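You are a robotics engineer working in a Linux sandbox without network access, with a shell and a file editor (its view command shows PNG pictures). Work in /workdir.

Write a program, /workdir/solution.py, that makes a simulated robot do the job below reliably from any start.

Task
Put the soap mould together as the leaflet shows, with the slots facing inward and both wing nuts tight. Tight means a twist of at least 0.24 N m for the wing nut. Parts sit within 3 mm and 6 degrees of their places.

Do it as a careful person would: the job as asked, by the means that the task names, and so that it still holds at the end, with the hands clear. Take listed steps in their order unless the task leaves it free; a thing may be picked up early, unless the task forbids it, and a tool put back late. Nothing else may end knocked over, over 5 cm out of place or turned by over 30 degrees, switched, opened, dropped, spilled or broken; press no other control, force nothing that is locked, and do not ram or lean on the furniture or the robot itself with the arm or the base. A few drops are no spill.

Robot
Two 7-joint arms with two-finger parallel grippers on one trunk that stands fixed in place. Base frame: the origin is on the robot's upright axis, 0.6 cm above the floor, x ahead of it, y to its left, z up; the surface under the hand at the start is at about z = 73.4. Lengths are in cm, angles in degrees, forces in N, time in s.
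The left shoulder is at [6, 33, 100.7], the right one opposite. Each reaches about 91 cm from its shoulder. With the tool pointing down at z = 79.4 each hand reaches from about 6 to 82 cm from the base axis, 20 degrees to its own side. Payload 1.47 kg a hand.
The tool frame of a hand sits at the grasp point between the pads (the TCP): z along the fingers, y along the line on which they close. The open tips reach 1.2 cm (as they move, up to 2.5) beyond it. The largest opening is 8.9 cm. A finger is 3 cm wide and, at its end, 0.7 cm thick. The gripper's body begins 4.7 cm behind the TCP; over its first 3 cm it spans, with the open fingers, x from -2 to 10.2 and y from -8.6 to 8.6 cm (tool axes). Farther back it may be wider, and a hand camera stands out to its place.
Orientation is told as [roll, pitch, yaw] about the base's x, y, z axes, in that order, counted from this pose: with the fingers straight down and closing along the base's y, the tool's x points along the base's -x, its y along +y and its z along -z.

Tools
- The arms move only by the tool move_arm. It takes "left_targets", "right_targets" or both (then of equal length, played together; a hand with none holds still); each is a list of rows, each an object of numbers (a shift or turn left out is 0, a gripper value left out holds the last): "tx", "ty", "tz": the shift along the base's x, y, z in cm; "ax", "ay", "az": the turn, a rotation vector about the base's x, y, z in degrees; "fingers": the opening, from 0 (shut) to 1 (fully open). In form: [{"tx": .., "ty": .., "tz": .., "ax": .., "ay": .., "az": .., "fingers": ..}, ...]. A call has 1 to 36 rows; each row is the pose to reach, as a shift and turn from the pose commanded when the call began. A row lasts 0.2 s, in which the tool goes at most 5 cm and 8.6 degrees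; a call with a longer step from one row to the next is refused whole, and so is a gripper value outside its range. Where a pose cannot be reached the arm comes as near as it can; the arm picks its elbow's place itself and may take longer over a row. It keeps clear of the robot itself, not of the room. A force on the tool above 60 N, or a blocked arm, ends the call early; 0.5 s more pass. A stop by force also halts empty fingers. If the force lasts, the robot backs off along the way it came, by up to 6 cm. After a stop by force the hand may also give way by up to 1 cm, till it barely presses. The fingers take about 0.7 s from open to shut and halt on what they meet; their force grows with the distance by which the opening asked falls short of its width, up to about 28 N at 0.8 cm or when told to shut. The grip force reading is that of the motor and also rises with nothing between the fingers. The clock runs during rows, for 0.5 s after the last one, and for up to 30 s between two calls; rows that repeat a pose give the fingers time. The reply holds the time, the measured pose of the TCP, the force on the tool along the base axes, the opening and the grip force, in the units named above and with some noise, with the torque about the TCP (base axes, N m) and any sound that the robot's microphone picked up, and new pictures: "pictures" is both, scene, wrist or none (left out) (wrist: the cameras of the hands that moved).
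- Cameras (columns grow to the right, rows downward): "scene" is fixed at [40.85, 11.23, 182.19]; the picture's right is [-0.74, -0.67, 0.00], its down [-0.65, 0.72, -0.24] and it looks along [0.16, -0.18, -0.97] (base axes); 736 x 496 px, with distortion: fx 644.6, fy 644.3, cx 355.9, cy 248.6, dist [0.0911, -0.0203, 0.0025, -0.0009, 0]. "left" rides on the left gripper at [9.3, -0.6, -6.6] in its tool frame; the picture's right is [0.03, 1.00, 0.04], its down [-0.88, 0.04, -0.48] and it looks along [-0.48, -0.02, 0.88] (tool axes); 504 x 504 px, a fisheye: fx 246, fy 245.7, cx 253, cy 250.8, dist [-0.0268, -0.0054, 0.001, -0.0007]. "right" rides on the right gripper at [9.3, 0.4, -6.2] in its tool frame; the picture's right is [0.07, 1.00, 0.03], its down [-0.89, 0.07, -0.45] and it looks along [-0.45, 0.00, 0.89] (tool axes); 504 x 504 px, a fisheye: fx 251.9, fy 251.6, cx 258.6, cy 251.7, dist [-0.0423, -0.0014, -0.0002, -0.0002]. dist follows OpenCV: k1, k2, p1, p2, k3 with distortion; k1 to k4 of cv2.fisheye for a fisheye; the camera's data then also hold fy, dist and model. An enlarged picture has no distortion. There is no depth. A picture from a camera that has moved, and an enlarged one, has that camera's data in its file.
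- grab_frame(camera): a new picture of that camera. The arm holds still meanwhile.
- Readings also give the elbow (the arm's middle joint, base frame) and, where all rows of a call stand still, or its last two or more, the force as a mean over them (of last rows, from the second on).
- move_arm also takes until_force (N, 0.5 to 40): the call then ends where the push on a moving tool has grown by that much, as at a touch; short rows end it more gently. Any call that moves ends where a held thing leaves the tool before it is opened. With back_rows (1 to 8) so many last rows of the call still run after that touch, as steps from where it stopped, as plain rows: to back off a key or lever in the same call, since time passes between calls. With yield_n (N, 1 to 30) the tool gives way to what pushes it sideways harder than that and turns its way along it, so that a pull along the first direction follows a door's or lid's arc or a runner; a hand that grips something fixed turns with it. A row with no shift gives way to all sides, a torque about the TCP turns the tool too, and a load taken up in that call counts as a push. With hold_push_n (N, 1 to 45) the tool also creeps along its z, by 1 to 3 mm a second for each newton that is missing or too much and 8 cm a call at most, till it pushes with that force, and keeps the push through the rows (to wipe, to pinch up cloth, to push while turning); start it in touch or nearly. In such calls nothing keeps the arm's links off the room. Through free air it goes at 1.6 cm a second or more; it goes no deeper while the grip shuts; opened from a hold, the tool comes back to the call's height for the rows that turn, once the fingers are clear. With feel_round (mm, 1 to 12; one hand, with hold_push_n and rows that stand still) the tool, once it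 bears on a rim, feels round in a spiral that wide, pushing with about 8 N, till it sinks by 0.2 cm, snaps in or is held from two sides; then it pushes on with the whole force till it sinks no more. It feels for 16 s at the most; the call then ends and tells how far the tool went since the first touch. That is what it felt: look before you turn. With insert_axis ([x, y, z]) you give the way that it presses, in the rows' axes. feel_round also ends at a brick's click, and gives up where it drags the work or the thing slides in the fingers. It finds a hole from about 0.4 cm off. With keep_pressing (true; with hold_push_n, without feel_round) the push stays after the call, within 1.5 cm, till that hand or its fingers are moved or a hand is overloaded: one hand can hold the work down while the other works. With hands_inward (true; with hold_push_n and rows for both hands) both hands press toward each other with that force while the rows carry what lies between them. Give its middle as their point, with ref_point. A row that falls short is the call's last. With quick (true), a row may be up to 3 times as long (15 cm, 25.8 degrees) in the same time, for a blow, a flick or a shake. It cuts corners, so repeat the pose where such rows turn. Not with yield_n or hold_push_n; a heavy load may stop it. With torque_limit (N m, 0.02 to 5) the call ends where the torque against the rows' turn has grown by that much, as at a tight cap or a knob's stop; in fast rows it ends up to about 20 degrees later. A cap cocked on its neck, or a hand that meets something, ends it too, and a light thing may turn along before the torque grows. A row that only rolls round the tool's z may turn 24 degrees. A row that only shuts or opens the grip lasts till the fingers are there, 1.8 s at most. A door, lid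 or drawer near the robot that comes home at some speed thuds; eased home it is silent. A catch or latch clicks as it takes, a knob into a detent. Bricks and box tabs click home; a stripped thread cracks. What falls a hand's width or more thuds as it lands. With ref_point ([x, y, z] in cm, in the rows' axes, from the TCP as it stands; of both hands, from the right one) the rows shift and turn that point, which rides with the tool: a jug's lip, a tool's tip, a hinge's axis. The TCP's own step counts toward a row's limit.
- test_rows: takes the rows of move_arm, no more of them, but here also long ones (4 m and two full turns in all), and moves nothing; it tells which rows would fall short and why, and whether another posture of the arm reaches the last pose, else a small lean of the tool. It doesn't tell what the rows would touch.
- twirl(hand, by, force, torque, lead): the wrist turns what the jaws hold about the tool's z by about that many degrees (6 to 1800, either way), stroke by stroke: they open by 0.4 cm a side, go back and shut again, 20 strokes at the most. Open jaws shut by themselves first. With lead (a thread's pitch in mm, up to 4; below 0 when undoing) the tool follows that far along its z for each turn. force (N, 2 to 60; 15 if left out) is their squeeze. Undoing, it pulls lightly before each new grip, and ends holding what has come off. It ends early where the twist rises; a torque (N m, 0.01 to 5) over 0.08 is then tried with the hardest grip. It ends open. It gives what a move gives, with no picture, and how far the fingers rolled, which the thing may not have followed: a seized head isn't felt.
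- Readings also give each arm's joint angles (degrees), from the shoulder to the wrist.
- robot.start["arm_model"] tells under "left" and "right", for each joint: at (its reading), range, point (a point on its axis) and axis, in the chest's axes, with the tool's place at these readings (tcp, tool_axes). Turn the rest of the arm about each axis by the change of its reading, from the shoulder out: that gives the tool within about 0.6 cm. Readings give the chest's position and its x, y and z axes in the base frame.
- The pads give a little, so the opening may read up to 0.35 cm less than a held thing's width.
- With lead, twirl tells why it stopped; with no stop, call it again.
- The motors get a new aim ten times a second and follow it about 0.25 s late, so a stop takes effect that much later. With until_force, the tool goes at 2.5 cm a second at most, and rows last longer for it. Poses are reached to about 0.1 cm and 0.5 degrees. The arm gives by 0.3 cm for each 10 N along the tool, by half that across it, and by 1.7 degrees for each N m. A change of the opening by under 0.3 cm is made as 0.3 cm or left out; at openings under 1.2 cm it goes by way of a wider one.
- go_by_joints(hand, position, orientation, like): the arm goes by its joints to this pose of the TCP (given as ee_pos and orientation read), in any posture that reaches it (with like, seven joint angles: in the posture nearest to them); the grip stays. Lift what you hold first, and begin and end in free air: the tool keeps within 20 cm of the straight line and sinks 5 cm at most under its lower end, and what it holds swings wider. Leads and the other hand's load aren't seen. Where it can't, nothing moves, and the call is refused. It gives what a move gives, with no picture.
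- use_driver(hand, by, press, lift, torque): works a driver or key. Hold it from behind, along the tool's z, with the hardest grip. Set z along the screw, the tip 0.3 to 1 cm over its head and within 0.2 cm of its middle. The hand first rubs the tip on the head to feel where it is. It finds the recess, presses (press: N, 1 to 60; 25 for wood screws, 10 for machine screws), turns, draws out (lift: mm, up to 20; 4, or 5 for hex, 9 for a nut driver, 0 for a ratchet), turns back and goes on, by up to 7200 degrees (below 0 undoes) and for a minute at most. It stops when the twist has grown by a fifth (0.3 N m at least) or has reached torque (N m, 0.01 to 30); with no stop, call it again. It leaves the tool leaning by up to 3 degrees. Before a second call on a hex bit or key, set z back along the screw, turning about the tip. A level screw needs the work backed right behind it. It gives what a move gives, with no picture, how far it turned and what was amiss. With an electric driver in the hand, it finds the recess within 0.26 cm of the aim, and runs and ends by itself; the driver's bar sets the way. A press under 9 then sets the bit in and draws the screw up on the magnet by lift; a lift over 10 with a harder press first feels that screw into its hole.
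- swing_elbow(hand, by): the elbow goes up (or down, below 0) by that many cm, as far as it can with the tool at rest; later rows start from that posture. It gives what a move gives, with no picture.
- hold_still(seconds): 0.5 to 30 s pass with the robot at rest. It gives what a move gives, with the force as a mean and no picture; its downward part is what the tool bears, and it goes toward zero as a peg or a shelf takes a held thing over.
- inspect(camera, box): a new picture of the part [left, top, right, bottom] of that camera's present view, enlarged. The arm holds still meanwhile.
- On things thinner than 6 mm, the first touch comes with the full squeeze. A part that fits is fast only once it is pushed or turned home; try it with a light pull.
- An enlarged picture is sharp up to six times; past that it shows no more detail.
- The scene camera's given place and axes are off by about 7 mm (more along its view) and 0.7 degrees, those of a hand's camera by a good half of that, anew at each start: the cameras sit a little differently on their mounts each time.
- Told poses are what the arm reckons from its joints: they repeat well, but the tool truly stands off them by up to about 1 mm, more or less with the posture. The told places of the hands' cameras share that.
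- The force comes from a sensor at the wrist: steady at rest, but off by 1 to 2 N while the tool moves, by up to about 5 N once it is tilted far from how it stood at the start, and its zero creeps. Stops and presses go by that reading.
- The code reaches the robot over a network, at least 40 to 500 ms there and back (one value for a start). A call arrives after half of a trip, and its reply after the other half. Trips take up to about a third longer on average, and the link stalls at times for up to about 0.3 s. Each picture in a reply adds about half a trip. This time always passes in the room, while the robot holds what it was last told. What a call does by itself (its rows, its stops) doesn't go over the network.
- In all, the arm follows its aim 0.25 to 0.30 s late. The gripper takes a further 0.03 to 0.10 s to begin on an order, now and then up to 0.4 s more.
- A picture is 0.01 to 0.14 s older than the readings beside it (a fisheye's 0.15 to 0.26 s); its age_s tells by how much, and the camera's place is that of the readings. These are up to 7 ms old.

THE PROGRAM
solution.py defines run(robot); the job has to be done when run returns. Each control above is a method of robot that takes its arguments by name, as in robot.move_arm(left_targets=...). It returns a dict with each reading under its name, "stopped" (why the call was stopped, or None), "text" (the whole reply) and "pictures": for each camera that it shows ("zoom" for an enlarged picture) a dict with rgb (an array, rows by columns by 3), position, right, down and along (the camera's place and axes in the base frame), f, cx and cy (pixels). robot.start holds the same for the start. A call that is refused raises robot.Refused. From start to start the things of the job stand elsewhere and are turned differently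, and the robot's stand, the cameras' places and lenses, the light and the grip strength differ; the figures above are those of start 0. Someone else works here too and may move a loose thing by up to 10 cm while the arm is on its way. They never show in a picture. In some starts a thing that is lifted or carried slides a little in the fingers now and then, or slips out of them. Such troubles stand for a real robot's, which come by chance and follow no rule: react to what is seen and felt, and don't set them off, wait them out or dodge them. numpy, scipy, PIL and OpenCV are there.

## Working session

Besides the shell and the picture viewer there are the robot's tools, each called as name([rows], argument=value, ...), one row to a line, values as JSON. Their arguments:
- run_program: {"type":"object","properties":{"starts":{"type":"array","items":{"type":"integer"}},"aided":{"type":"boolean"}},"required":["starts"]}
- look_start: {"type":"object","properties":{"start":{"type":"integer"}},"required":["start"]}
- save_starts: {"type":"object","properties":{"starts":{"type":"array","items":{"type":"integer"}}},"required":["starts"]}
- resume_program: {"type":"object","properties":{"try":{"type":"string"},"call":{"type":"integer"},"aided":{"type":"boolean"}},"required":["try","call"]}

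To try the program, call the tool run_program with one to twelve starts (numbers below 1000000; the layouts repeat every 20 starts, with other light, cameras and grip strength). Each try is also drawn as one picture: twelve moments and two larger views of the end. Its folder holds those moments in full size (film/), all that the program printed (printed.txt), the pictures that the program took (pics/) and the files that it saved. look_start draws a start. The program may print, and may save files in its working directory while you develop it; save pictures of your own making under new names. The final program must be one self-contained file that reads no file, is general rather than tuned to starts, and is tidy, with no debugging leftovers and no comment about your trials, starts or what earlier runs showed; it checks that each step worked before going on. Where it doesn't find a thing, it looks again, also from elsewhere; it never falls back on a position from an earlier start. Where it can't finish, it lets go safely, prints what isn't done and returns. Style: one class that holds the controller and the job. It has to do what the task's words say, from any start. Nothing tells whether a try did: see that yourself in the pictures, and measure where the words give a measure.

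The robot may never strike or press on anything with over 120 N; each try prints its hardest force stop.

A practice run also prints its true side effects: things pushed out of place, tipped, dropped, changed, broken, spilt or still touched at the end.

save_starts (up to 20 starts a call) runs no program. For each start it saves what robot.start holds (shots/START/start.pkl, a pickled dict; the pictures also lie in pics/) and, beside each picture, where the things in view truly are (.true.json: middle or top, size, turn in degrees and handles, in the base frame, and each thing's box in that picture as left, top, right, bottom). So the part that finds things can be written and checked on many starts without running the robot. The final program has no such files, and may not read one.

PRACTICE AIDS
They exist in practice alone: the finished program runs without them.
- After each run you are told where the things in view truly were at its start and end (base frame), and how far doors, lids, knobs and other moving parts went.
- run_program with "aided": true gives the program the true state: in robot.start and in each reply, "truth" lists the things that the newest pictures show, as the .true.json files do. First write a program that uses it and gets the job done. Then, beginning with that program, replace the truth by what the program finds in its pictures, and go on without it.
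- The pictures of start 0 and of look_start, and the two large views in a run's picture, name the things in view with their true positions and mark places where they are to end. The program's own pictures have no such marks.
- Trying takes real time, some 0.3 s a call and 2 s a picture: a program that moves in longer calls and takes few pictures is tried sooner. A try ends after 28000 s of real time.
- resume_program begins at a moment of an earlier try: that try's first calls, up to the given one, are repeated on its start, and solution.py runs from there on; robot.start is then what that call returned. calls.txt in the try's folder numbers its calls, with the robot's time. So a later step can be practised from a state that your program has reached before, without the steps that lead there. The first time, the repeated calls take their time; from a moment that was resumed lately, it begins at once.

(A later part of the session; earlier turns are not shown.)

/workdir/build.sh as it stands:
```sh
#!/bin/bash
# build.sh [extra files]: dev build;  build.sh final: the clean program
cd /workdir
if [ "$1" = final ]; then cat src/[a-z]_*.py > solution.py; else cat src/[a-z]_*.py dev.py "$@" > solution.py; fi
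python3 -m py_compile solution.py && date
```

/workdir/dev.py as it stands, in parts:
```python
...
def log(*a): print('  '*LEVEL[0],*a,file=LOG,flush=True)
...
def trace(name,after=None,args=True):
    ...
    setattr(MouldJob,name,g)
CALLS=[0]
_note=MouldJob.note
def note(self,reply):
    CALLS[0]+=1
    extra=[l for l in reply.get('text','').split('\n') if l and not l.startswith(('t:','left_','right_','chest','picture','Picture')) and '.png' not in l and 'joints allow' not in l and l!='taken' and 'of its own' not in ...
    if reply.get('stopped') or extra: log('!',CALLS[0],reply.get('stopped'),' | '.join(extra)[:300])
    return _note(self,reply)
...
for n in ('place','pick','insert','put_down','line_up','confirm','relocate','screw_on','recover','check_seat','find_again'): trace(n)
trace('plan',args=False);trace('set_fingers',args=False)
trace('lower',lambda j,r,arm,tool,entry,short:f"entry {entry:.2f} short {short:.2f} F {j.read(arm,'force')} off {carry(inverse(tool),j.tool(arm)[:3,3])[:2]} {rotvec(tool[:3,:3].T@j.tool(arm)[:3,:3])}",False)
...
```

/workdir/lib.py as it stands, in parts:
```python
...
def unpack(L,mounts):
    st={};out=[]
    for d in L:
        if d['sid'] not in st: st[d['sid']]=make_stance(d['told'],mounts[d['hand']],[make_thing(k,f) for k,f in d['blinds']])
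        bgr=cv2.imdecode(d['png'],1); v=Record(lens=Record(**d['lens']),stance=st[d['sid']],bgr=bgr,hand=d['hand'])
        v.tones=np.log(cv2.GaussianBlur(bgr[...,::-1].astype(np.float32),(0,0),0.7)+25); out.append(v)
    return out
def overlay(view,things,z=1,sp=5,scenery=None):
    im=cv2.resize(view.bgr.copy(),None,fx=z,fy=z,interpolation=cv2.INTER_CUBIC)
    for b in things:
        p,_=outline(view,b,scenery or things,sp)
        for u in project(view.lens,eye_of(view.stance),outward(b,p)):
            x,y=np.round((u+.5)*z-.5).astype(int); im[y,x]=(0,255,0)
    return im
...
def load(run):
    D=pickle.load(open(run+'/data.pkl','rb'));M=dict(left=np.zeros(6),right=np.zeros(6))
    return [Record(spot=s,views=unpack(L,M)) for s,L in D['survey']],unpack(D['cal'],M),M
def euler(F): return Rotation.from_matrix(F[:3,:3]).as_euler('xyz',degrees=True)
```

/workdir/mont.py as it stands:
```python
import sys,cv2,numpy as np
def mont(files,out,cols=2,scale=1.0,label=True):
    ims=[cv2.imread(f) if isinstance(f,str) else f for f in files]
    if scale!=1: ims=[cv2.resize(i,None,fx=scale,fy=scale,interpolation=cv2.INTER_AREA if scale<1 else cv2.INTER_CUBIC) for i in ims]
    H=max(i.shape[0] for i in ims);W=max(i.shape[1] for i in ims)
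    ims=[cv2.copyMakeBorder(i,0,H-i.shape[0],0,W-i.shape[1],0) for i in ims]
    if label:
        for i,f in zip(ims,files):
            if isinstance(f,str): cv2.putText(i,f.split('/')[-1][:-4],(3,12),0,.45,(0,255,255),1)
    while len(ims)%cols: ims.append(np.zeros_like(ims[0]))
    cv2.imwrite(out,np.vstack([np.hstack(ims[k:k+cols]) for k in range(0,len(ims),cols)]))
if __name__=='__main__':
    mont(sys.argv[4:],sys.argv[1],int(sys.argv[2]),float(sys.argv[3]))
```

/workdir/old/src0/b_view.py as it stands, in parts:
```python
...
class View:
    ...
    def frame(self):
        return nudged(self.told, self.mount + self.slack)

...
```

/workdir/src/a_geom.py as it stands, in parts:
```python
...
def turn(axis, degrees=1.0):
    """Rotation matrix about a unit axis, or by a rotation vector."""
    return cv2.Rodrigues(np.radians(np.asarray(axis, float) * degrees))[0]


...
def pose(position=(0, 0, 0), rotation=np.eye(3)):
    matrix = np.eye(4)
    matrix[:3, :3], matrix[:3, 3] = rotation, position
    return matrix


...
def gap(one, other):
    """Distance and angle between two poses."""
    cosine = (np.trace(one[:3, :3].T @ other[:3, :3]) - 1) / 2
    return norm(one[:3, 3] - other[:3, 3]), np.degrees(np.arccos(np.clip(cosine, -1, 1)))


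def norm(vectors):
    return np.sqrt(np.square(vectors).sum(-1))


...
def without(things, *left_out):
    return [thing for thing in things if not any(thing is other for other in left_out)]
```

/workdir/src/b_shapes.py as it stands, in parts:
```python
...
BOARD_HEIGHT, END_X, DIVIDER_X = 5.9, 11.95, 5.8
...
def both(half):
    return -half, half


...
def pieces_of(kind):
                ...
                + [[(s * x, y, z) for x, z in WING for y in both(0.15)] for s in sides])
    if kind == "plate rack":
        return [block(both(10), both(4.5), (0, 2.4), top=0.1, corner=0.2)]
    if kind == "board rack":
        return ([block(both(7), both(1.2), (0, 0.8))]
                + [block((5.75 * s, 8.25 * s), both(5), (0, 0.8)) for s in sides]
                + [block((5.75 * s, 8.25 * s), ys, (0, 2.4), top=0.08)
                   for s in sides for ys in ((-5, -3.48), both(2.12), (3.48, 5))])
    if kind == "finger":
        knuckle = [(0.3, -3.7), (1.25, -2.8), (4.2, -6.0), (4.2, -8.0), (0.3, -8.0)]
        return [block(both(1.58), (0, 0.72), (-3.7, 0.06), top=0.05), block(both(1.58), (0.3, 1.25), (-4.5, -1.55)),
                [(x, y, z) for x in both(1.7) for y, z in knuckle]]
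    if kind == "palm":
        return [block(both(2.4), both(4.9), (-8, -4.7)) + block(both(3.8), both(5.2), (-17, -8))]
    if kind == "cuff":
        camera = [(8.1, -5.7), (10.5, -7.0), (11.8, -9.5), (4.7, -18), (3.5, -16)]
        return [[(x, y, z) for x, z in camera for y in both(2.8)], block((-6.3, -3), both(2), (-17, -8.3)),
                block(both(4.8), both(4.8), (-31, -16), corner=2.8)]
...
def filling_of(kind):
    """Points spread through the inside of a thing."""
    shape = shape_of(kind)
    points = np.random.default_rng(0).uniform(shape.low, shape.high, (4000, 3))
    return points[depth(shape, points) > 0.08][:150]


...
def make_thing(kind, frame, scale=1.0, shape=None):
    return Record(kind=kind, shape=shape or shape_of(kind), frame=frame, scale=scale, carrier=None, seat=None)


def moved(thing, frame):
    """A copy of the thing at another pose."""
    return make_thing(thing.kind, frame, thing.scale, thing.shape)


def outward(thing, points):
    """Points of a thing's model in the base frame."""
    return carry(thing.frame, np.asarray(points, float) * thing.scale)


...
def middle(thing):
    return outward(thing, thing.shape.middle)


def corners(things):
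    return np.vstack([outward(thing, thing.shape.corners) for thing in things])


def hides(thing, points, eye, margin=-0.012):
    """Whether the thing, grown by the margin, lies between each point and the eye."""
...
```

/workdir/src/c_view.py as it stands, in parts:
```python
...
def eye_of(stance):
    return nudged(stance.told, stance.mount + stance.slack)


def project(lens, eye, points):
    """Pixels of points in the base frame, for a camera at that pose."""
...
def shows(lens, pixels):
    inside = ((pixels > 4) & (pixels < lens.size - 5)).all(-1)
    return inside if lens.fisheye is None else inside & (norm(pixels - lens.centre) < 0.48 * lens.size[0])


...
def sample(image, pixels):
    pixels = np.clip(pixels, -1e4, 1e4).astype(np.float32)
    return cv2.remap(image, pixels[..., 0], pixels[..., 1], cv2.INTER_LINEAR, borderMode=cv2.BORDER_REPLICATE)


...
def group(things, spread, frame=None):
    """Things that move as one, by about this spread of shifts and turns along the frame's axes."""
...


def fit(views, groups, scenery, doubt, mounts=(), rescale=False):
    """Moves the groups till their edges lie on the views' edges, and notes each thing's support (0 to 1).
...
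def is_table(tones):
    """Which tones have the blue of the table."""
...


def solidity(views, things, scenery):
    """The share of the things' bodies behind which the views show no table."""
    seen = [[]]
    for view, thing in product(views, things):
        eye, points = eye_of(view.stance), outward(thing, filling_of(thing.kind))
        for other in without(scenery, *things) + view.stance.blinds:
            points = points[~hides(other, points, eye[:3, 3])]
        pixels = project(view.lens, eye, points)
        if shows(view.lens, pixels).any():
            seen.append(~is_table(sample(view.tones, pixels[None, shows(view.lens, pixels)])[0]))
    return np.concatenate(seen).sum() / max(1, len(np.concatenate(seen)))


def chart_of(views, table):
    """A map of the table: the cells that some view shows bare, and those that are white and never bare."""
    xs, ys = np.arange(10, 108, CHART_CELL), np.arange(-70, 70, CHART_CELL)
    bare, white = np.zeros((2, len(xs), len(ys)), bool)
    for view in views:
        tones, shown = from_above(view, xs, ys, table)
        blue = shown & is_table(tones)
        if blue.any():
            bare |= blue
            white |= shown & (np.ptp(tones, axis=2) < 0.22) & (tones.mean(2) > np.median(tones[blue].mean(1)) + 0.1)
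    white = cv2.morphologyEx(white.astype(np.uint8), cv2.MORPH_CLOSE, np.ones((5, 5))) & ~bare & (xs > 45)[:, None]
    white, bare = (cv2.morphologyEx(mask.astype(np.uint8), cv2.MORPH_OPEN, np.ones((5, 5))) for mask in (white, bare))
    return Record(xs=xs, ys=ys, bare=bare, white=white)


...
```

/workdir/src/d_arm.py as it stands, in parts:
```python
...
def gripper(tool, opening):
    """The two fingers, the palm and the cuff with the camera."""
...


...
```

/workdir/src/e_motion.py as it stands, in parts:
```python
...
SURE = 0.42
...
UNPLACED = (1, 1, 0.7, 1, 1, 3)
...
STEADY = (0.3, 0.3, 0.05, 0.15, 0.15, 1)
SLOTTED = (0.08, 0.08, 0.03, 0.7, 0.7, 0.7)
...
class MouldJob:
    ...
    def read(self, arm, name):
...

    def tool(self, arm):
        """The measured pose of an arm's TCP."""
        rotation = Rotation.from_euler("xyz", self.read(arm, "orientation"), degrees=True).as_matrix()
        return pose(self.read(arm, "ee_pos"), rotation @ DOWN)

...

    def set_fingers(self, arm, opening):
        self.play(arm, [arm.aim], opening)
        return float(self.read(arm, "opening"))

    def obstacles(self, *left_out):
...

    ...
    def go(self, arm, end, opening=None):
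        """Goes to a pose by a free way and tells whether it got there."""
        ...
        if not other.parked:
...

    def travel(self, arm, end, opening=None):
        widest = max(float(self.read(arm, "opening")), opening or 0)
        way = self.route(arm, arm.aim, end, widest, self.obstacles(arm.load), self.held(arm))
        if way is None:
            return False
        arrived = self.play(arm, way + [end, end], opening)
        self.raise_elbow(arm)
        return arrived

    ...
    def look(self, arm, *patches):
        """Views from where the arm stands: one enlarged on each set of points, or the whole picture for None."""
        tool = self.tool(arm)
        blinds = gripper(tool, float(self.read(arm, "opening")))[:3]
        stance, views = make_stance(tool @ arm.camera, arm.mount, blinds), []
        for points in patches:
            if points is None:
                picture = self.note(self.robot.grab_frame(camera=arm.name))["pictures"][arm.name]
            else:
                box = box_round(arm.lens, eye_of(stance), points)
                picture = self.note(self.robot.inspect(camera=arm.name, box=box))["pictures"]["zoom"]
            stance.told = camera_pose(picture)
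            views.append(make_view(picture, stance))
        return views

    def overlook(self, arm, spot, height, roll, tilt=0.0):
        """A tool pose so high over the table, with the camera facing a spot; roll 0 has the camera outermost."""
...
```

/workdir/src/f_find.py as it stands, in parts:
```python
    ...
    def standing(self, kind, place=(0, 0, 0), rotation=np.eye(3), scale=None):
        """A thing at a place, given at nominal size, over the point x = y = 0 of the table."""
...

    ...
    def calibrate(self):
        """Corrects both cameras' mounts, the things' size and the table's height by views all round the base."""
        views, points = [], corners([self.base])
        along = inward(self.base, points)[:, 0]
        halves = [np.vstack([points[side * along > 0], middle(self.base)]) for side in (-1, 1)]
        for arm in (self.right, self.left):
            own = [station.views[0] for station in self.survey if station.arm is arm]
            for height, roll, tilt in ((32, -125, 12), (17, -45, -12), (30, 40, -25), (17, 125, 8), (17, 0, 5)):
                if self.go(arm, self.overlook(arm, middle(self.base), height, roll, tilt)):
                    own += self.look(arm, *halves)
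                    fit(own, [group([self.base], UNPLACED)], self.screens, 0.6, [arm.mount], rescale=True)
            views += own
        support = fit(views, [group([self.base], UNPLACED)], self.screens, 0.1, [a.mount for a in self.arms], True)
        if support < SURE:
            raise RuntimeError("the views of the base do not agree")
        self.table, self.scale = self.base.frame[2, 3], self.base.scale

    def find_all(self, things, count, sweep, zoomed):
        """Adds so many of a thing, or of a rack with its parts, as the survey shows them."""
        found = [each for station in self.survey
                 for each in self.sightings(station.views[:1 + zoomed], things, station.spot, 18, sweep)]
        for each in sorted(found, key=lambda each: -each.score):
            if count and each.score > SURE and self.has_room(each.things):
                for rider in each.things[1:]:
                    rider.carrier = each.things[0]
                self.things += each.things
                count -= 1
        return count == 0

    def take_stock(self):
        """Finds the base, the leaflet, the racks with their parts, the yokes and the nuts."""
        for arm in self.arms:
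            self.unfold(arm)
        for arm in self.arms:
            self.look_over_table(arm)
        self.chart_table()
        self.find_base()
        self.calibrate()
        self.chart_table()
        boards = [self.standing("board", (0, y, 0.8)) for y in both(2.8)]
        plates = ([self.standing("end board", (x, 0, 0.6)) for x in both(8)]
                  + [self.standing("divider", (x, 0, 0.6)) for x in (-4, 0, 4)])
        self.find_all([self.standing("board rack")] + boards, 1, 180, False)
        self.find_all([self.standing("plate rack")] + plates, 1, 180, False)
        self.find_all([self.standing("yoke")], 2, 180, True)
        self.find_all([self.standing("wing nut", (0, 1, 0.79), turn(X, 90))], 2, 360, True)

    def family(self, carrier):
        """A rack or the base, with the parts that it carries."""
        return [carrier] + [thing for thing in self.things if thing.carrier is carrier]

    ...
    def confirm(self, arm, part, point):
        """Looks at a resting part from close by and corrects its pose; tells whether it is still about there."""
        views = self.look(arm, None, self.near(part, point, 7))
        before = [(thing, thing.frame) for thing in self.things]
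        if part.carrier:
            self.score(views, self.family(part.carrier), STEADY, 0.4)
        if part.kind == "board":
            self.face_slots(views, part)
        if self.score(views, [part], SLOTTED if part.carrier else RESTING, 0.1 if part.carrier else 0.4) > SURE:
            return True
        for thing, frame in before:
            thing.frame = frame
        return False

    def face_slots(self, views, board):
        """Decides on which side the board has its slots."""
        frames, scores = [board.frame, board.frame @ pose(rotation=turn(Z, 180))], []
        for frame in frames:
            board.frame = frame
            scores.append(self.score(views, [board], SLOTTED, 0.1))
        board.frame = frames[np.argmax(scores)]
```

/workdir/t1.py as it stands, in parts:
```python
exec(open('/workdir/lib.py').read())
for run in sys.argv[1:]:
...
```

```bash
cd /workdir && cat >> lib.py <<'EOF'
def things_of(snap):
    out=[]
    for k,F,s,seat in snap:
        t=make_thing(k,F,s);t.seat=seat;out.append(t)
    return out
def dump(run):
    run=run if '/' in str(run) else sorted(glob.glob(f'/workdir/runs/{run}*'))[-1]
    return pickle.load(open(run+'/dump.pkl','rb'))
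def event_of(D,n):
    return min((e for e in D['events'] if e['views'][0]<=n<e['views'][1]),key=lambda e:e['views'][1]-e['views'][0])
def views_of(D,ns,mounts=None):
    mounts=mounts or {k:v.copy() for k,v in D['events'][-1]['mounts'].items()}
    return unpack([D['views'][n] for n in ns],mounts)
EOF
cat > sv.py <<'EOF'
# sv.py run cols scale [-raw|-before] view numbers...
exec(open('/workdir/lib.py').read())
D=dump(sys.argv[1]);ims=[];mode='after'
for a in sys.argv[4:]:
    if a.startswith('-'): mode=a[1:];continue
    n=int(a);v=views_of(D,[n])[0]
    im=v.bgr.copy() if mode=='raw' else overlay(v,things_of(event_of(D,n)[mode]))
    cv2.putText(im,a,(3,14),0,.5,(0,255,255),1);ims.append(im)
mont(ims,'/workdir/v/a.png',int(sys.argv[2]),float(sys.argv[3]))
EOF
python3 sv.py 011 2 1.3 36 37 38 39
```

```text
(no output)
```

View /workdir/v/a.png

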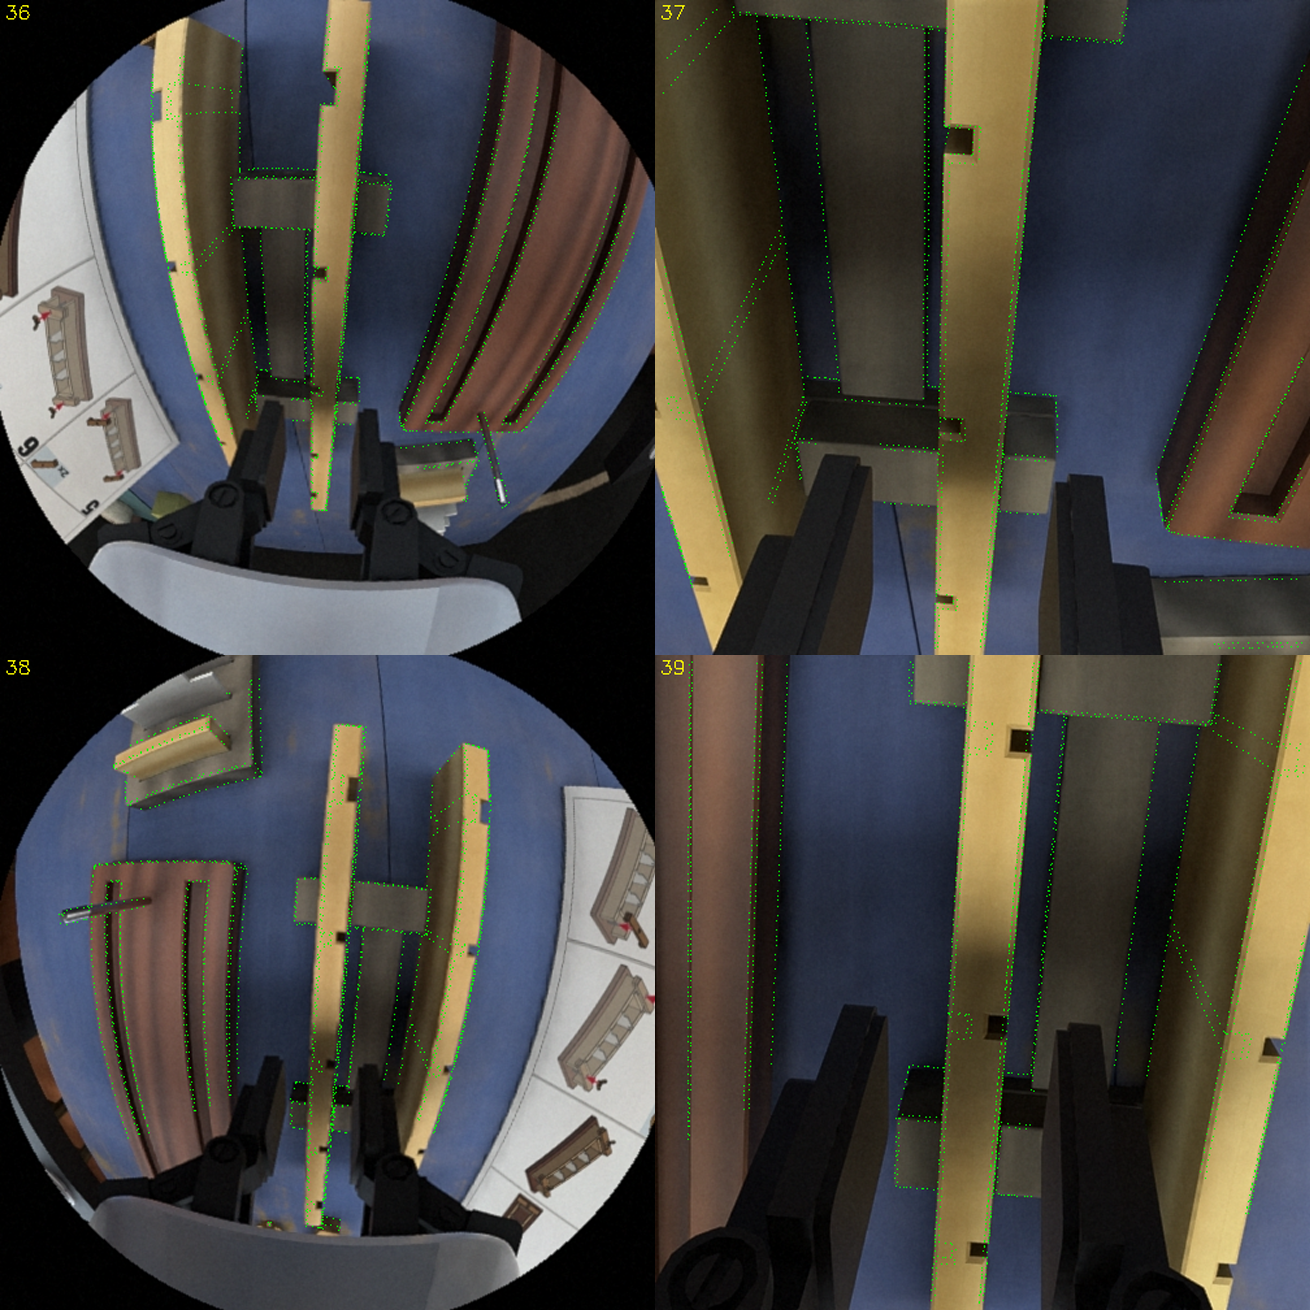

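```bash
cd /workdir && cat > t1.py <<'EOF'
exec(open('/workdir/lib.py').read())
D=dump('011')
for n in (36,38,40):
    T=things_of(event_of(D,36)['before']);V=views_of(D,[n,n+1])
    for b in T[2:4]: b.frame=b.frame@pose(rotation=turn(Z,180))
    for vs in (V,V[:1],V[1:]):
        TT=[moved(t,t.frame) for t in T]
        s=fit(vs,[group(TT[1:4],STEADY)],TT,0.4);a=TT[3].frame.copy();s2=fit(vs,[group([TT[3]],SLOTTED)],TT,0.1)
        print(n,len(vs),round(s,2),a[:3,3],euler(a),round(s2,2),middle(TT[3]),euler(TT[3].frame))
    print('  told diff',gap(D['views'][n]['told'],D['views'][n+1]['told']))
ims=[]
for n in (36,37,38,39,40,41,8,10,0,2):
    v=views_of(D,[n])[0];F=[make_thing(k,f) for k,f in D['views'][n]['blinds'][:2]];tool=D['views'][n]['blinds'][2][1];v.stance.blinds=v.stance.blinds[2:]
    g=group(F,(.3,.3,.3,.01,.01,.01),tool);s=fit([v],[g],[],0.2);print(n,v.hand,round(s,2),F[0].seen,g.step[:3])
    if n in(37,39): ims.append(overlay(v,F))
mont(ims,'v/a.png',2,1.3)
EOF
python3 t1.py
```

```text
36 2 0.57 [66.395 -1.316 74.239] [   0.004   -0.163 -102.065] 0.59 [66.413 -1.345 77.209] [   0.439   -0.488 -102.077]
36 1 0.56 [66.397 -1.312 74.282] [  -0.198    0.041 -102.083] 0.52 [66.403 -1.356 77.225] [   0.006   -0.514 -102.089]
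36 1 0.58 [66.39  -1.305 74.246] [  -0.059   -0.055 -102.063] 0.64 [66.4   -1.331 77.205] [   0.143   -0.407 -102.077]
  told diff (np.float64(0.009999999999999787), np.float64(0.005198831954024764))
38 2 0.49 [66.385 -1.295 74.35 ] [  -0.011    0.419 -101.695] 0.41 [66.388 -1.31  77.277] [   0.288    0.507 -101.666]
38 1 0.62 [66.303 -1.254 74.344] [  -0.212    0.108 -101.978] 0.59 [66.315 -1.263 77.282] [  -0.082    0.135 -101.978]
38 1 0.6 [66.41  -1.365 74.254] [   0.043    0.053 -102.026] 0.6 [66.406 -1.35  77.219] [  -0.059    0.269 -102.091]
  told diff (np.float64(0.0447213595500004), np.float64(0.02739565812314516))
40 2 0.57 [66.39  -1.33  74.249] [  -0.032   -0.155 -102.035] 0.58 [66.408 -1.366 77.215] [   0.397   -0.556 -102.068]
40 1 0.57 [66.399 -1.324 74.288] [  -0.182    0.039 -102.072] 0.53 [66.402 -1.377 77.231] [  -0.001   -0.594 -102.083]
40 1 0.59 [66.387 -1.32  74.252] [  -0.074   -0.049 -102.041] 0.64 [66.398 -1.349 77.209] [   0.147   -0.456 -102.065]
  told diff (np.float64(0.0), np.float64(0.006857659913535221))
36 right 0.36 96 [-0.068  0.007 -0.303]
37 right 0.55 78 [-0.052  0.026 -0.28 ]
38 right 0.36 97 [ 0.038 -0.037 -0.311]
39 right 0.46 158 [-0.032  0.015 -0.27 ]
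40 right 0.37 96 [-0.038 -0.004 -0.308]
41 right 0.54 79 [-0.031  0.024 -0.271]
8 right 0.35 81 [ 0.142  0.028 -0.169]
10 right 0.35 81 [ 0.185  0.022 -0.157]
0 left 0.39 80 [-0.093 -0.026 -0.187]
2 left 0.37 80 [ 0.121  0.001 -0.22 ]
```

View /workdir/v/a.png

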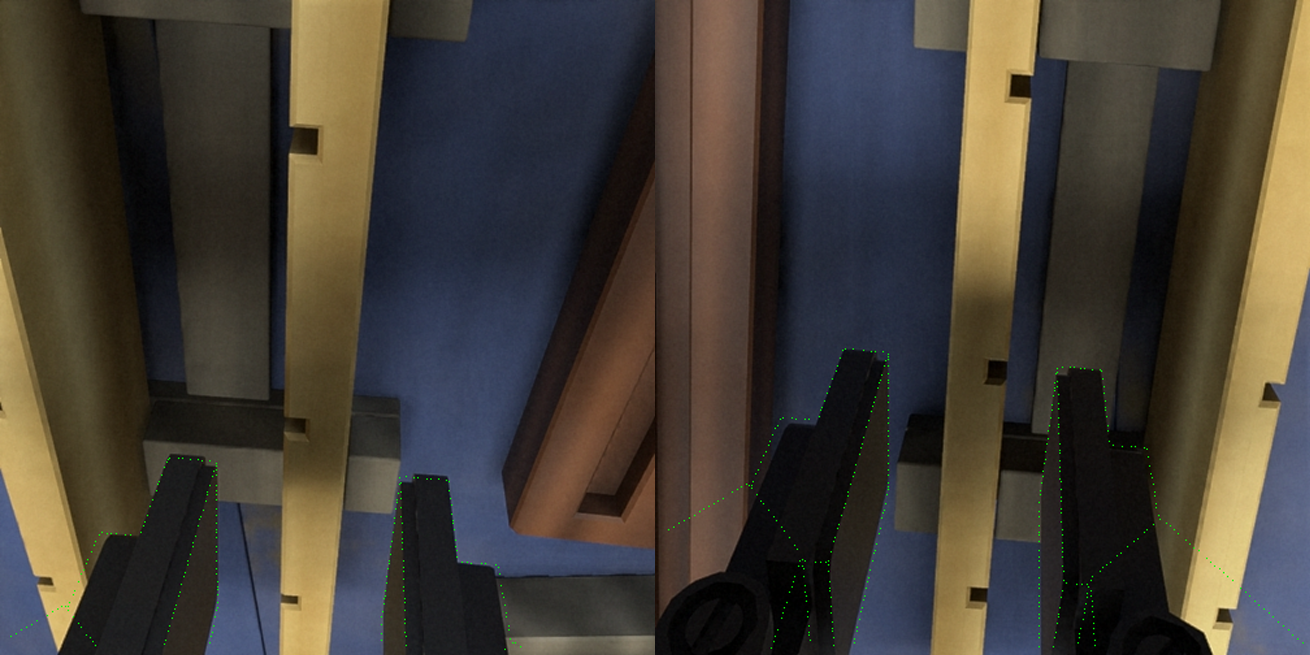

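```bash
cd /workdir && python3 - <<'EOF'
p='src/b_shapes.py'; s=open(p).read()
s=s.replace('''    if kind == "finger":
''','''    if kind == "fingertip":
        return [[(s * x, y, z) for s in sides for y in ys for x, z in ((half, -3), (half, end - 0.2), (half - 0.2, end))]
                for half, ys, end in ((1.5, (0, 0.27), 0), (1.55, (0.22, 0.7), 0.05))]
    if kind == "finger":
''')
open(p,'w').write(s)

p='src/c_view.py'; s=open(p).read()
a=s.index('def solidity'); b=s.index('def chart_of')
s=s[:a]+'''def tones_at(view, points, scenery):
    """The view's tones at points, and which of the points it shows."""
    eye = eye_of(view.stance)
    pixels = project(view.lens, eye, points)
    shown = shows(view.lens, pixels)
    for other in scenery + view.stance.blinds:
        shown &= ~hides(other, points, eye[:3, 3])
    return sample(view.tones, pixels[None])[0], shown


def solidity(views, things, scenery):
    """The share of the things' bodies in place of which the views show no table."""
    points = np.vstack([outward(thing, filling_of(thing.kind)) for thing in things])
    seen = np.concatenate([~is_table(tones[shown]) for view in views
                           for tones, shown in [tones_at(view, points, without(scenery, *things))]])
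    return seen.sum() / max(1, len(seen))


def face_slots(views, board, scenery):
    """Turns a board's model round if the views show the slots' notches on its other side."""
    slots = np.array([0, *both(DIVIDER_X), *both(END_X)])
    points = [(x + aside, y, BOARD_HEIGHT) for y, aside, x in product(both(0.4), (0, -1.1, 1.1), slots)]
    contrast = np.zeros(2)
    for view in views:
        tones, shown = tones_at(view, outward(board, points), without(scenery, board))
        tones = tones.reshape(2, 3, -1, 3)
        contrast += norm(tones[:, :1] - tones[:, 1:]).min(1) @ shown.reshape(6, -1).all(0)
    if contrast[0] > contrast[1]:
        board.frame = board.frame @ pose(rotation=turn(Z, 180))


'''+s[b:]
open(p,'w').write(s)

p='src/e_motion.py'; s=open(p).read()
s=s.replace('''        tool = self.tool(arm)
        blinds = gripper''','''        tool = self.settle(arm)
        blinds = gripper''')
s=s.replace('''    def set_fingers(self''','''    def settle(self, arm):
        """Waits till the arm stands still, and returns the pose of its TCP."""
        for _ in range(4):
            before = self.tool(arm)
            self.note(self.robot.hold_still(seconds=0.5))
            distance, degrees = gap(before, self.tool(arm))
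            if distance < 0.03 and degrees < 0.16:
                break
        return self.tool(arm)

    def set_fingers(self''')
s=s.replace("way + [end, end], opening","way + [end], opening")
open(p,'w').write(s)

p='src/f_find.py'; s=open(p).read()
s=s[:s.index("    def face_slots")]
s=s.replace('''        if part.kind == "board":
            self.face_slots(views, part)
''','''        if part.kind == "board":
            face_slots(views, part, self.obstacles())
''')
s=s.replace('''            views += own
        support = fit(views, [group([self.base], UNPLACED)], self.screens, 0.1, [a.mount for a in self.arms], True)
        if support < SURE:
''','''            self.sight_fingers(arm)
            views += own
        if fit(views, [group([self.base], UNPLACED)], self.screens, 0.3, rescale=True) < SURE:
''')
s=s.replace('''    def find_all(self''','''    def sight_fingers(self, arm):
        """Corrects the camera's place along the fingers, which views of the table hardly tell."""
        self.go(arm, self.overlook(arm, middle(self.base), 17, 0, -20), 4)
        tool = self.tool(arm)
        tips = [make_thing("fingertip", finger.frame) for finger in gripper(tool, self.opening(arm))[:2]]
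        views = self.look(arm, corners(tips))
        views[0].stance.blinds = []
        offset = group(tips, (0.02, 0.1, 0.4, 0.01, 0.01, 0.01), tool)
        if fit(views, [offset], [], 0.25) > 0.25:
            arm.mount[:3] -= offset.step[2] * arm.camera[2, :3]

    def find_all(self''')
s=s.replace('''        self.find_all([self.standing("plate rack")] + plates''','''        for board in self.parts("board"):
            face_slots([view for station in self.survey for view in station.views], board, self.obstacles())
        self.find_all([self.standing("plate rack")] + plates''')
s=s.replace('''    def family(self''','''    def parts(self, kind):
        return [thing for thing in self.things if thing.kind == kind]

    def family(self''')
open(p,'w').write(s)
import re
for p in ('src/e_motion.py',):
    s=open(p).read()
    s=s.replace('float(self.read(arm, "opening"))','self.opening(arm)')
    s=s.replace('''    def tool(self, arm):''','''    def opening(self, arm):
        return float(self.read(arm, "opening"))

    def tool(self, arm):''')
    open(p,'w').write(s)
p='dev.py'; s=open(p).read()
s=s.replace("trace('plan',args=False)","trace('sight_fingers',lambda j,r,arm:f'{arm.mount} base z {j.base.frame[2,3]:.2f} step {LASTFIT[0]}');trace('plan',args=False)")
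s=s.replace("CALLS=[0]\n","""CALLS=[0];LASTFIT=[0]
_fit=fit
def fit(views,groups,*a,**k):
    r=_fit(views,groups,*a,**k);LASTFIT[0]=(f'{r:.2f}',groups[0].step);return r
""")
open(p,'w').write(s)
EOF
./build.sh
```

```text
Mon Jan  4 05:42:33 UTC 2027
```

run_program(starts=[0])

```text
start 0: the program ran to its end; ended at 399 s after 215 calls; force stops 0; side effects: mould divider is still touched; picture: runs/012_start0/film.png
truly, at the start (base frame, cm): mould base middle [53.0, -5.7, 78.3], turned -105.0 degrees; slotted board middle [66.4, -1.3, 77.2], turned -102.0 degrees; end board middle [60.7, 32.2, 76.5], turned 88.0 degrees; wooden yoke middle [60.8, -30.0, 74.6], turned 154.0 degrees; slotted board middle [71.9, -2.5, 77.2], turned -102.0 degrees; end board middle [60.0, 16.3, 76.5], turned 88.0 degrees; wooden yoke middle [71.9, -24.3, 74.6], turned -180.0 degrees; white divider middle [60.5, 28.2, 77.4], turned 88.0 degrees; white divider middle [60.3, 24.2, 77.4], turned 88.0 degrees; white divider middle [60.2, 20.3, 77.4], turned 88.0 degrees; wing nut middle [70.5, -41.4, 74.2], turned 58.0 degrees; wing nut middle [55.5, -27.7, 74.2], turned -12.0 degrees; divider rack middle [60.3, 24.2, 74.6], turned -92.0 degrees; board rack middle [69.1, -1.9, 74.6], turned -102.0 degrees
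truly, at the end (base frame, cm): mould base middle [53.0, -5.7, 78.3], turned -105.0 degrees; slotted board middle [49.7, -4.8, 77.7], turned -105.0 degrees; end board middle [49.9, -17.2, 78.1], turned 75.0 degrees; wooden yoke middle [60.8, -30.0, 74.6], turned 154.0 degrees; slotted board middle [56.2, -6.6, 77.7], turned 75.0 degrees; end board middle [56.1, 5.7, 78.1], turned 75.0 degrees; wooden yoke middle [71.9, -24.3, 74.6], turned -180.0 degrees; white divider middle [60.5, 28.2, 77.4], turned 88.0 degrees; white divider middle [60.3, 24.3, 77.4], turned 88.0 degrees; white divider middle [52.8, -5.7, 85.0], turned 75.0 degrees; wing nut middle [70.5, -41.4, 74.2], turned 58.0 degrees; wing nut middle [55.5, -27.7, 74.2], turned -12.0 degrees; board rack middle [69.1, -1.9, 74.6], turned -102.0 degrees; divider rack middle [60.3, 24.2, 74.6], turned -92.0 degrees; leaflet middle [90.5, -10.3, 87.2], turned -102.0 degrees
ecent call last):
  File "solution.py", line 1373, in run
    else: JOB.run()
          ~~~~~~~^^
  File "solution.py", line 1298, in run
    self.place(kind)
    ~~~~~~~~~~^^^^^^
  File "solution.py", line 1334, in g
    try: r=f(self,*a,**k)
           ~^^^^^^^^^^^^^
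  File "solution.py", line 1292, in place
    raise RuntimeError("could not place " + kind)
RuntimeError: could not place divider
```

```bash
cd /workdir; cat > lg.sh <<'EOF'
#!/bin/bash
# lg.sh run [from] [to]: condensed log
f=$(ls -d /workdir/runs/$1* | tail -1)/log.txt
sed -E 's/pick\(.*\) t=/pick t=/; s/insert\(.*\) t=/insert t=/; s/put_down\(.*\) t=/put_down t=/; s/ +/ /g; s/\[ /[/g; s/ \]/]/g' $f | grep -vE '^ ?(confirm\(|line_up\(|confirm -> True|pick -> True|place ->)' | grep -n '' | sed -n "${2:-1},${3:-\$}p" | cut -c1-${4:-170}
EOF
chmod +x lg.sh; ./lg.sh 012 | grep -vE '^[0-9]+:(board|plate|end b|divider|yoke|wing|leaf)' | head -110
```

```text
1: take_stock() t=0 call=0 cpu=0
2: calibrate() t=57 call=43 cpu=3
3: sight_fingers(right) t=102 call=68 cpu=8
4: sight_fingers -> None [-0.02 0.06 -0.52 -0.2 -0.27 -0.46] base z 73.62 step ('0.47', array([-0.01, 0.01, -0.09, -0. , -0. , -0.]))
5: sight_fingers(left) t=161 call=100 cpu=13
6: sight_fingers -> None [0.32 0.36 0.14 -0.12 0.22 0.05] base z 73.61 step ('0.48', array([-0.01, 0.03, -0.11, -0. , -0. , -0.]))
7: calibrate -> None table 73.53 scale 0.9946 [0.32 0.36 0.14 -0.12 0.22 0.05] [-0.02 0.06 -0.52 -0.2 -0.27 -0.46] base<[52.98 -5.72 73.53][0. 0. 74.9]>
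8: take_stock -> None base<[52.98 -5.72 73.53][0. 0. 74.9]>
23: place(board) t=168 call=104 cpu=29
24: plan -> plan(right pt[0. 0. 4.7] at<[66.42 -1.54 80.51][-0.4 10. -102.1]> to<[49.69 -5.11 80.91][-0. 10. -105.1]> seat 1 cost 0.33) 
25: pick t=168 call=104 cpu=30
26: score [v38 v39] board rack 3 0.59 sup 0.50 n 552 moved [-0.04 0. -0.15] [-0.43 -0.06 0.11]
27: score [v38 v39] board 1 0.58 sup 0.59 n 1195 moved [-0.02 0.06 0.03] [0.53 0.18 -0.04]
28: set_fingers -> 1.21 
29: insert t=208 call=114 cpu=30
30: score [v40 v41 v42] board 1 0.54 sup 0.54 n 1280 moved [0.12 0.02 0.17] [0.08 -1.2 0.18]
31: score [v40 v41 v42] base 1 0.68 sup 0.68 n 1535 moved [-0.03 0.01 0.02] [-0.17 -0.11 0.1]
32: line_up -> <[49.64 -5.14 80.72][179.9 -11.1 74.8]> 
33: ! 121 stopped in row 20 (right hand): the force on the tool changed by as much as was asked; the commanded pose now lies on the row's line, as far along as the tool g
34: play short <[49.64 -5.14 80.62][0.1 11.1 -105.2]> at <[49.66 -5.1 80.84][0.2 10.4 -105.1]> [0.3 0. 0.2] [16.7 18.9 14.2 124.6 5.4 29.7 -49.4]
35: lower -> 0.122 entry 0.80 short -0.10 F [0.3 0. 0.2] off [0.06 0.01] [-0.11 -0.72 -0.07]
36: set_fingers -> 1.93 
37: insert -> True 
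38: place(board) t=223 call=123 cpu=31
39: plan -> plan(right pt[4.5 0. 4.7] at<[70.88 -7.12 80.34][-0. -10. 78.1]> to<[57.38 -2.04 80.95][0.2 -9.8 -105.]> seat 0 cost 1.12) 
40: pick t=223 call=123 cpu=32
41: score [v43 v44] board rack 2 0.48 sup 0.41 n 842 moved [0.02 -0.01 -0.02] [-0.22 -0.01 -0.08]
42: score [v43 v44] board 1 0.56 sup 0.56 n 843 moved [0.05 -0.03 0.] [-0.23 -0.44 0.01]
43: set_fingers -> 1.21 
44: insert t=241 call=132 cpu=33
45: score [v45 v46 v47] board 1 0.65 sup 0.65 n 1255 moved [-0.04 -0.01 0.] [0.17 0.11 0.]
46: score [v45 v46 v47] base 2 0.67 sup 0.56 n 868 moved [-0.02 -0.01 -0.06] [0.18 0.06 -0.08]
47: line_up -> <[57.41 -2.01 80.9][179.8 9.9 74.9]> 
48: lower -> -0.0239 entry 0.80 short -0.10 F [0.3 0.5 1.] off [0.06 -0.] [-0.03 0.19 0.07]
49: set_fingers -> 1.93 
50: insert -> True 
51: place(end board) t=261 call=141 cpu=34
52: plan -> plan(left pt[0. -2.15 4.35] at<[62.07 16.13 80.21][-0. 0. 177.6]> to<[58.13 5.14 81.6][-0. -0.2 165.]> seat 1 cost 0.90) 
53: pick t=261 call=141 cpu=34
54: score [v48 v49] plate rack 6 0.56 sup 0.54 n 314 moved [0.07 -0.05 -0.15] [0.18 0.06 -0.02]
55: score [v48 v49] end board 1 0.56 sup 0.56 n 339 moved [-0. -0.03 -0.] [-0.31 -0.02 0.12]
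56: set_fingers -> 1.01 
57: insert t=286 call=152 cpu=35
58: score [v50 v51 v52] end board 1 0.65 sup 0.65 n 248 moved [0.02 0.12 -0.06] [-1.32 0.01 0.04]
59: score [v50 v51 v52] base 3 0.60 sup 0.59 n 919 moved [0.06 0.03 -0.02] [0.06 0.05 0.08]
60: line_up -> <[58.32 5.11 81.57][180. 1.6 -15.1]> 
61: lower -> 1.78 entry 5.07 short 1.80 F [-0.3 0.1 -0.3] off [-0.03 -0.] [0.3 0.06 -0.05]
62: set_fingers -> 1.67 
63: insert -> True 
64: place(end board) t=300 call=161 cpu=36
65: plan -> plan(left pt[0. 2.15 4.35] at<[58.54 32.28 80.06][0. 0. 177.5]> to<[47.82 -16.65 81.58][0. -0. 165.]> seat 0 cost 1.00) 
66: pick t=300 call=161 cpu=36
67: score [v53 v54] plate rack 5 0.61 sup 0.65 n 433 moved [-0.02 0.07 -0.04] [0.19 -0.04 -0.02]
68: score [v53 v54] end board 1 0.52 sup 0.52 n 397 moved [-0.01 -0.04 0.] [-0.45 0.02 0.02]
69: set_fingers -> 1.01 
70: insert t=313 call=169 cpu=36
71: score [v55 v56 v57] end board 1 0.54 sup 0.54 n 576 moved [0.01 0.04 -0.04] [0.59 -0.56 -0.26]
72: score [v55 v56 v57] base 4 0.59 sup 0.48 n 967 moved [-0.02 -0.04 0.07] [-0.04 0.12 -0.21]
73: line_up -> <[47.81 -16.59 81.65][179.3 -0.3 -14.8]> 
74: lower -> 1.79 entry 5.07 short 1.80 F [0. -0.3 -0.2] off [-0.01 0.04] [0.19 0.08 -0.07]
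75: set_fingers -> 1.67 
76: insert -> True 
77: place(divider) t=332 call=178 cpu=37
78: plan -> plan(left pt[0. 0. 6.] at<[60.12 20.25 81.63][0. 0. 177.5]> to<[52.99 -5.7 83.25][0.1 0.2 165.]> seat 0 cost 0.03) 
79: pick t=332 call=178 cpu=37
80: score [v58 v59] plate rack 4 0.68 sup 0.66 n 316 moved [0.01 -0.04 0.04] [0.04 0.09 0.07]
81: score [v58 v59] divider 1 0.77 sup 0.77 n 208 moved [0. -0. -0.] [-0.2 -0.01 0.07]
82: set_fingers -> 0.29 
83: insert t=346 call=186 cpu=38
84: score [v60 v61 v62] divider 1 0.83 sup 0.83 n 373 moved [-0.03 -0.08 0.38] [1.47 0.12 0.14]
85: score [v60 v61 v62] base 5 0.68 sup 0.62 n 737 moved [-0.01 0.01 -0.04] [0.11 0.06 0.11]
86: line_up -> <[52.7 -5.62 82.8][179.9 -1.7 -15.1]> 
87: ! 193 stopped in row 29 (left hand): the force on the tool changed by as much as was asked; the commanded pose now lies on the row's line, as far along as the tool go
88: play short <[52.7 -5.62 82.7][0.1 1.7 164.9]> at <[52.73 -5.65 83.26][0. 1.7 164.7]> [-0.5 0. 0.8] [28.1 34.1 14.2 93.9 -10.9 51.8 31.2]
89: lower -> 0.461 entry 5.07 short -0.10 F [-0.5 0. 0.8] off [0.05 0.02] [0.06 0.02 0.16]
90: score [v63 v64 v65] divider 1 0.83 sup 0.83 n 379 moved [-0.02 -0. 0.08] [0.34 0.04 -0.01]
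91: score [v63 v64 v65] base 5 0.67 sup 0.61 n 742 moved [-0.01 0.02 0.02] [0.09 -0.07 -0.05]
92: line_up -> <[52.65 -5.61 82.73][-180. -1.9 -15.5]> 
93: ! 200 stopped in row 28 (left hand): the force on the tool changed by as much as was asked; the commanded pose now lies on the row's line, as far along as the tool go
94: play short <[52.65 -5.61 82.63][-0. 1.9 164.5]> at <[52.66 -5.58 83.3][0.3 2. 164.7]> [-0.4 -0.1 0.8] [28.1 33.6 14.1 94.8 -10.7 51. 31.1]
95: lower -> 0.571 entry 5.07 short -0.10 F [-0.4 -0.1 0.8] off [0.02 -0.04] [-0.34 0.07 -0.18]
96: score [v66 v67 v68] divider 1 0.86 sup 0.86 n 379 moved [-0. 0.03 -0.05] [-0.18 0.01 0.17]
97: score [v66 v67 v68] base 5 0.66 sup 0.62 n 742 moved [-0.02 0.01 0.01] [0.1 -0.03 -0.03]
98: line_up -> <[52.68 -5.67 82.79][-179.9 -1.7 -15.3]> 
99: ! 207 stopped in row 28 (left hand): the force on the tool changed by as much as was asked; the commanded pose now lies on the row's line, as far along as the tool go
100: play short <[52.68 -5.67 82.69][-0.1 1.7 164.7]> at <[52.75 -5.68 83.26][0. 1.5 164.6]> [-0.1 -0.2 0.4] [28.5 34.2 13.8 93.7 -10.6 52. 31.]
101: lower -> 0.466 entry 5.07 short -0.10 F [-0.1 -0.2 0.4] off [0.08 -0.01] [-0.09 -0.16 0.11]
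102: score [v69 v70 v71] divider 1 0.84 sup 0.84 n 383 moved [0.01 -0.02 0.01] [0.16 -0.05 -0.08]
103: score [v69 v70 v71] base 5 0.65 sup 0.60 n 739 moved [0.03 -0.02 0.04] [-0.04 -0.02 0.03]
104: line_up -> <[52.64 -5.63 82.82][-179.9 -1.9 -15.6]> 
105: ! 214 stopped in row 29 (left hand): the force on the tool changed by as much as was asked; the commanded pose now lies on the row's line, as far along as the tool g
106: play short <[52.64 -5.63 82.72][-0.1 1.9 164.4]> at <[52.59 -5.67 83.27][-0.4 1.8 164.6]> [-0.1 0. 0.3] [29. 33.9 13.4 94.1 -11. 51.8 31.5]
107: lower -> 0.447 entry 5.07 short -0.10 F [-0.1 0. 0.3] off [-0.03 0.05] [0.35 -0.06 -0.18]
108: insert -> False 
109: Traceback (most recent call last):
110: File "solution.py", line 1373, in run
111: else: JOB.run()
112: ~~~~~~~^^
113: File "solution.py", line 1298, in run
114: self.place(kind)
115: ~~~~~~~~~~^^^^^^
116: File "solution.py", line 1334, in g
117: try: r=f(self,*a,**k)
118: ~^^^^^^^^^^^^^
119: File "solution.py", line 1292, in place
120: raise RuntimeError("could not place " + kind)
121:RuntimeError: could not place divider
122:
```

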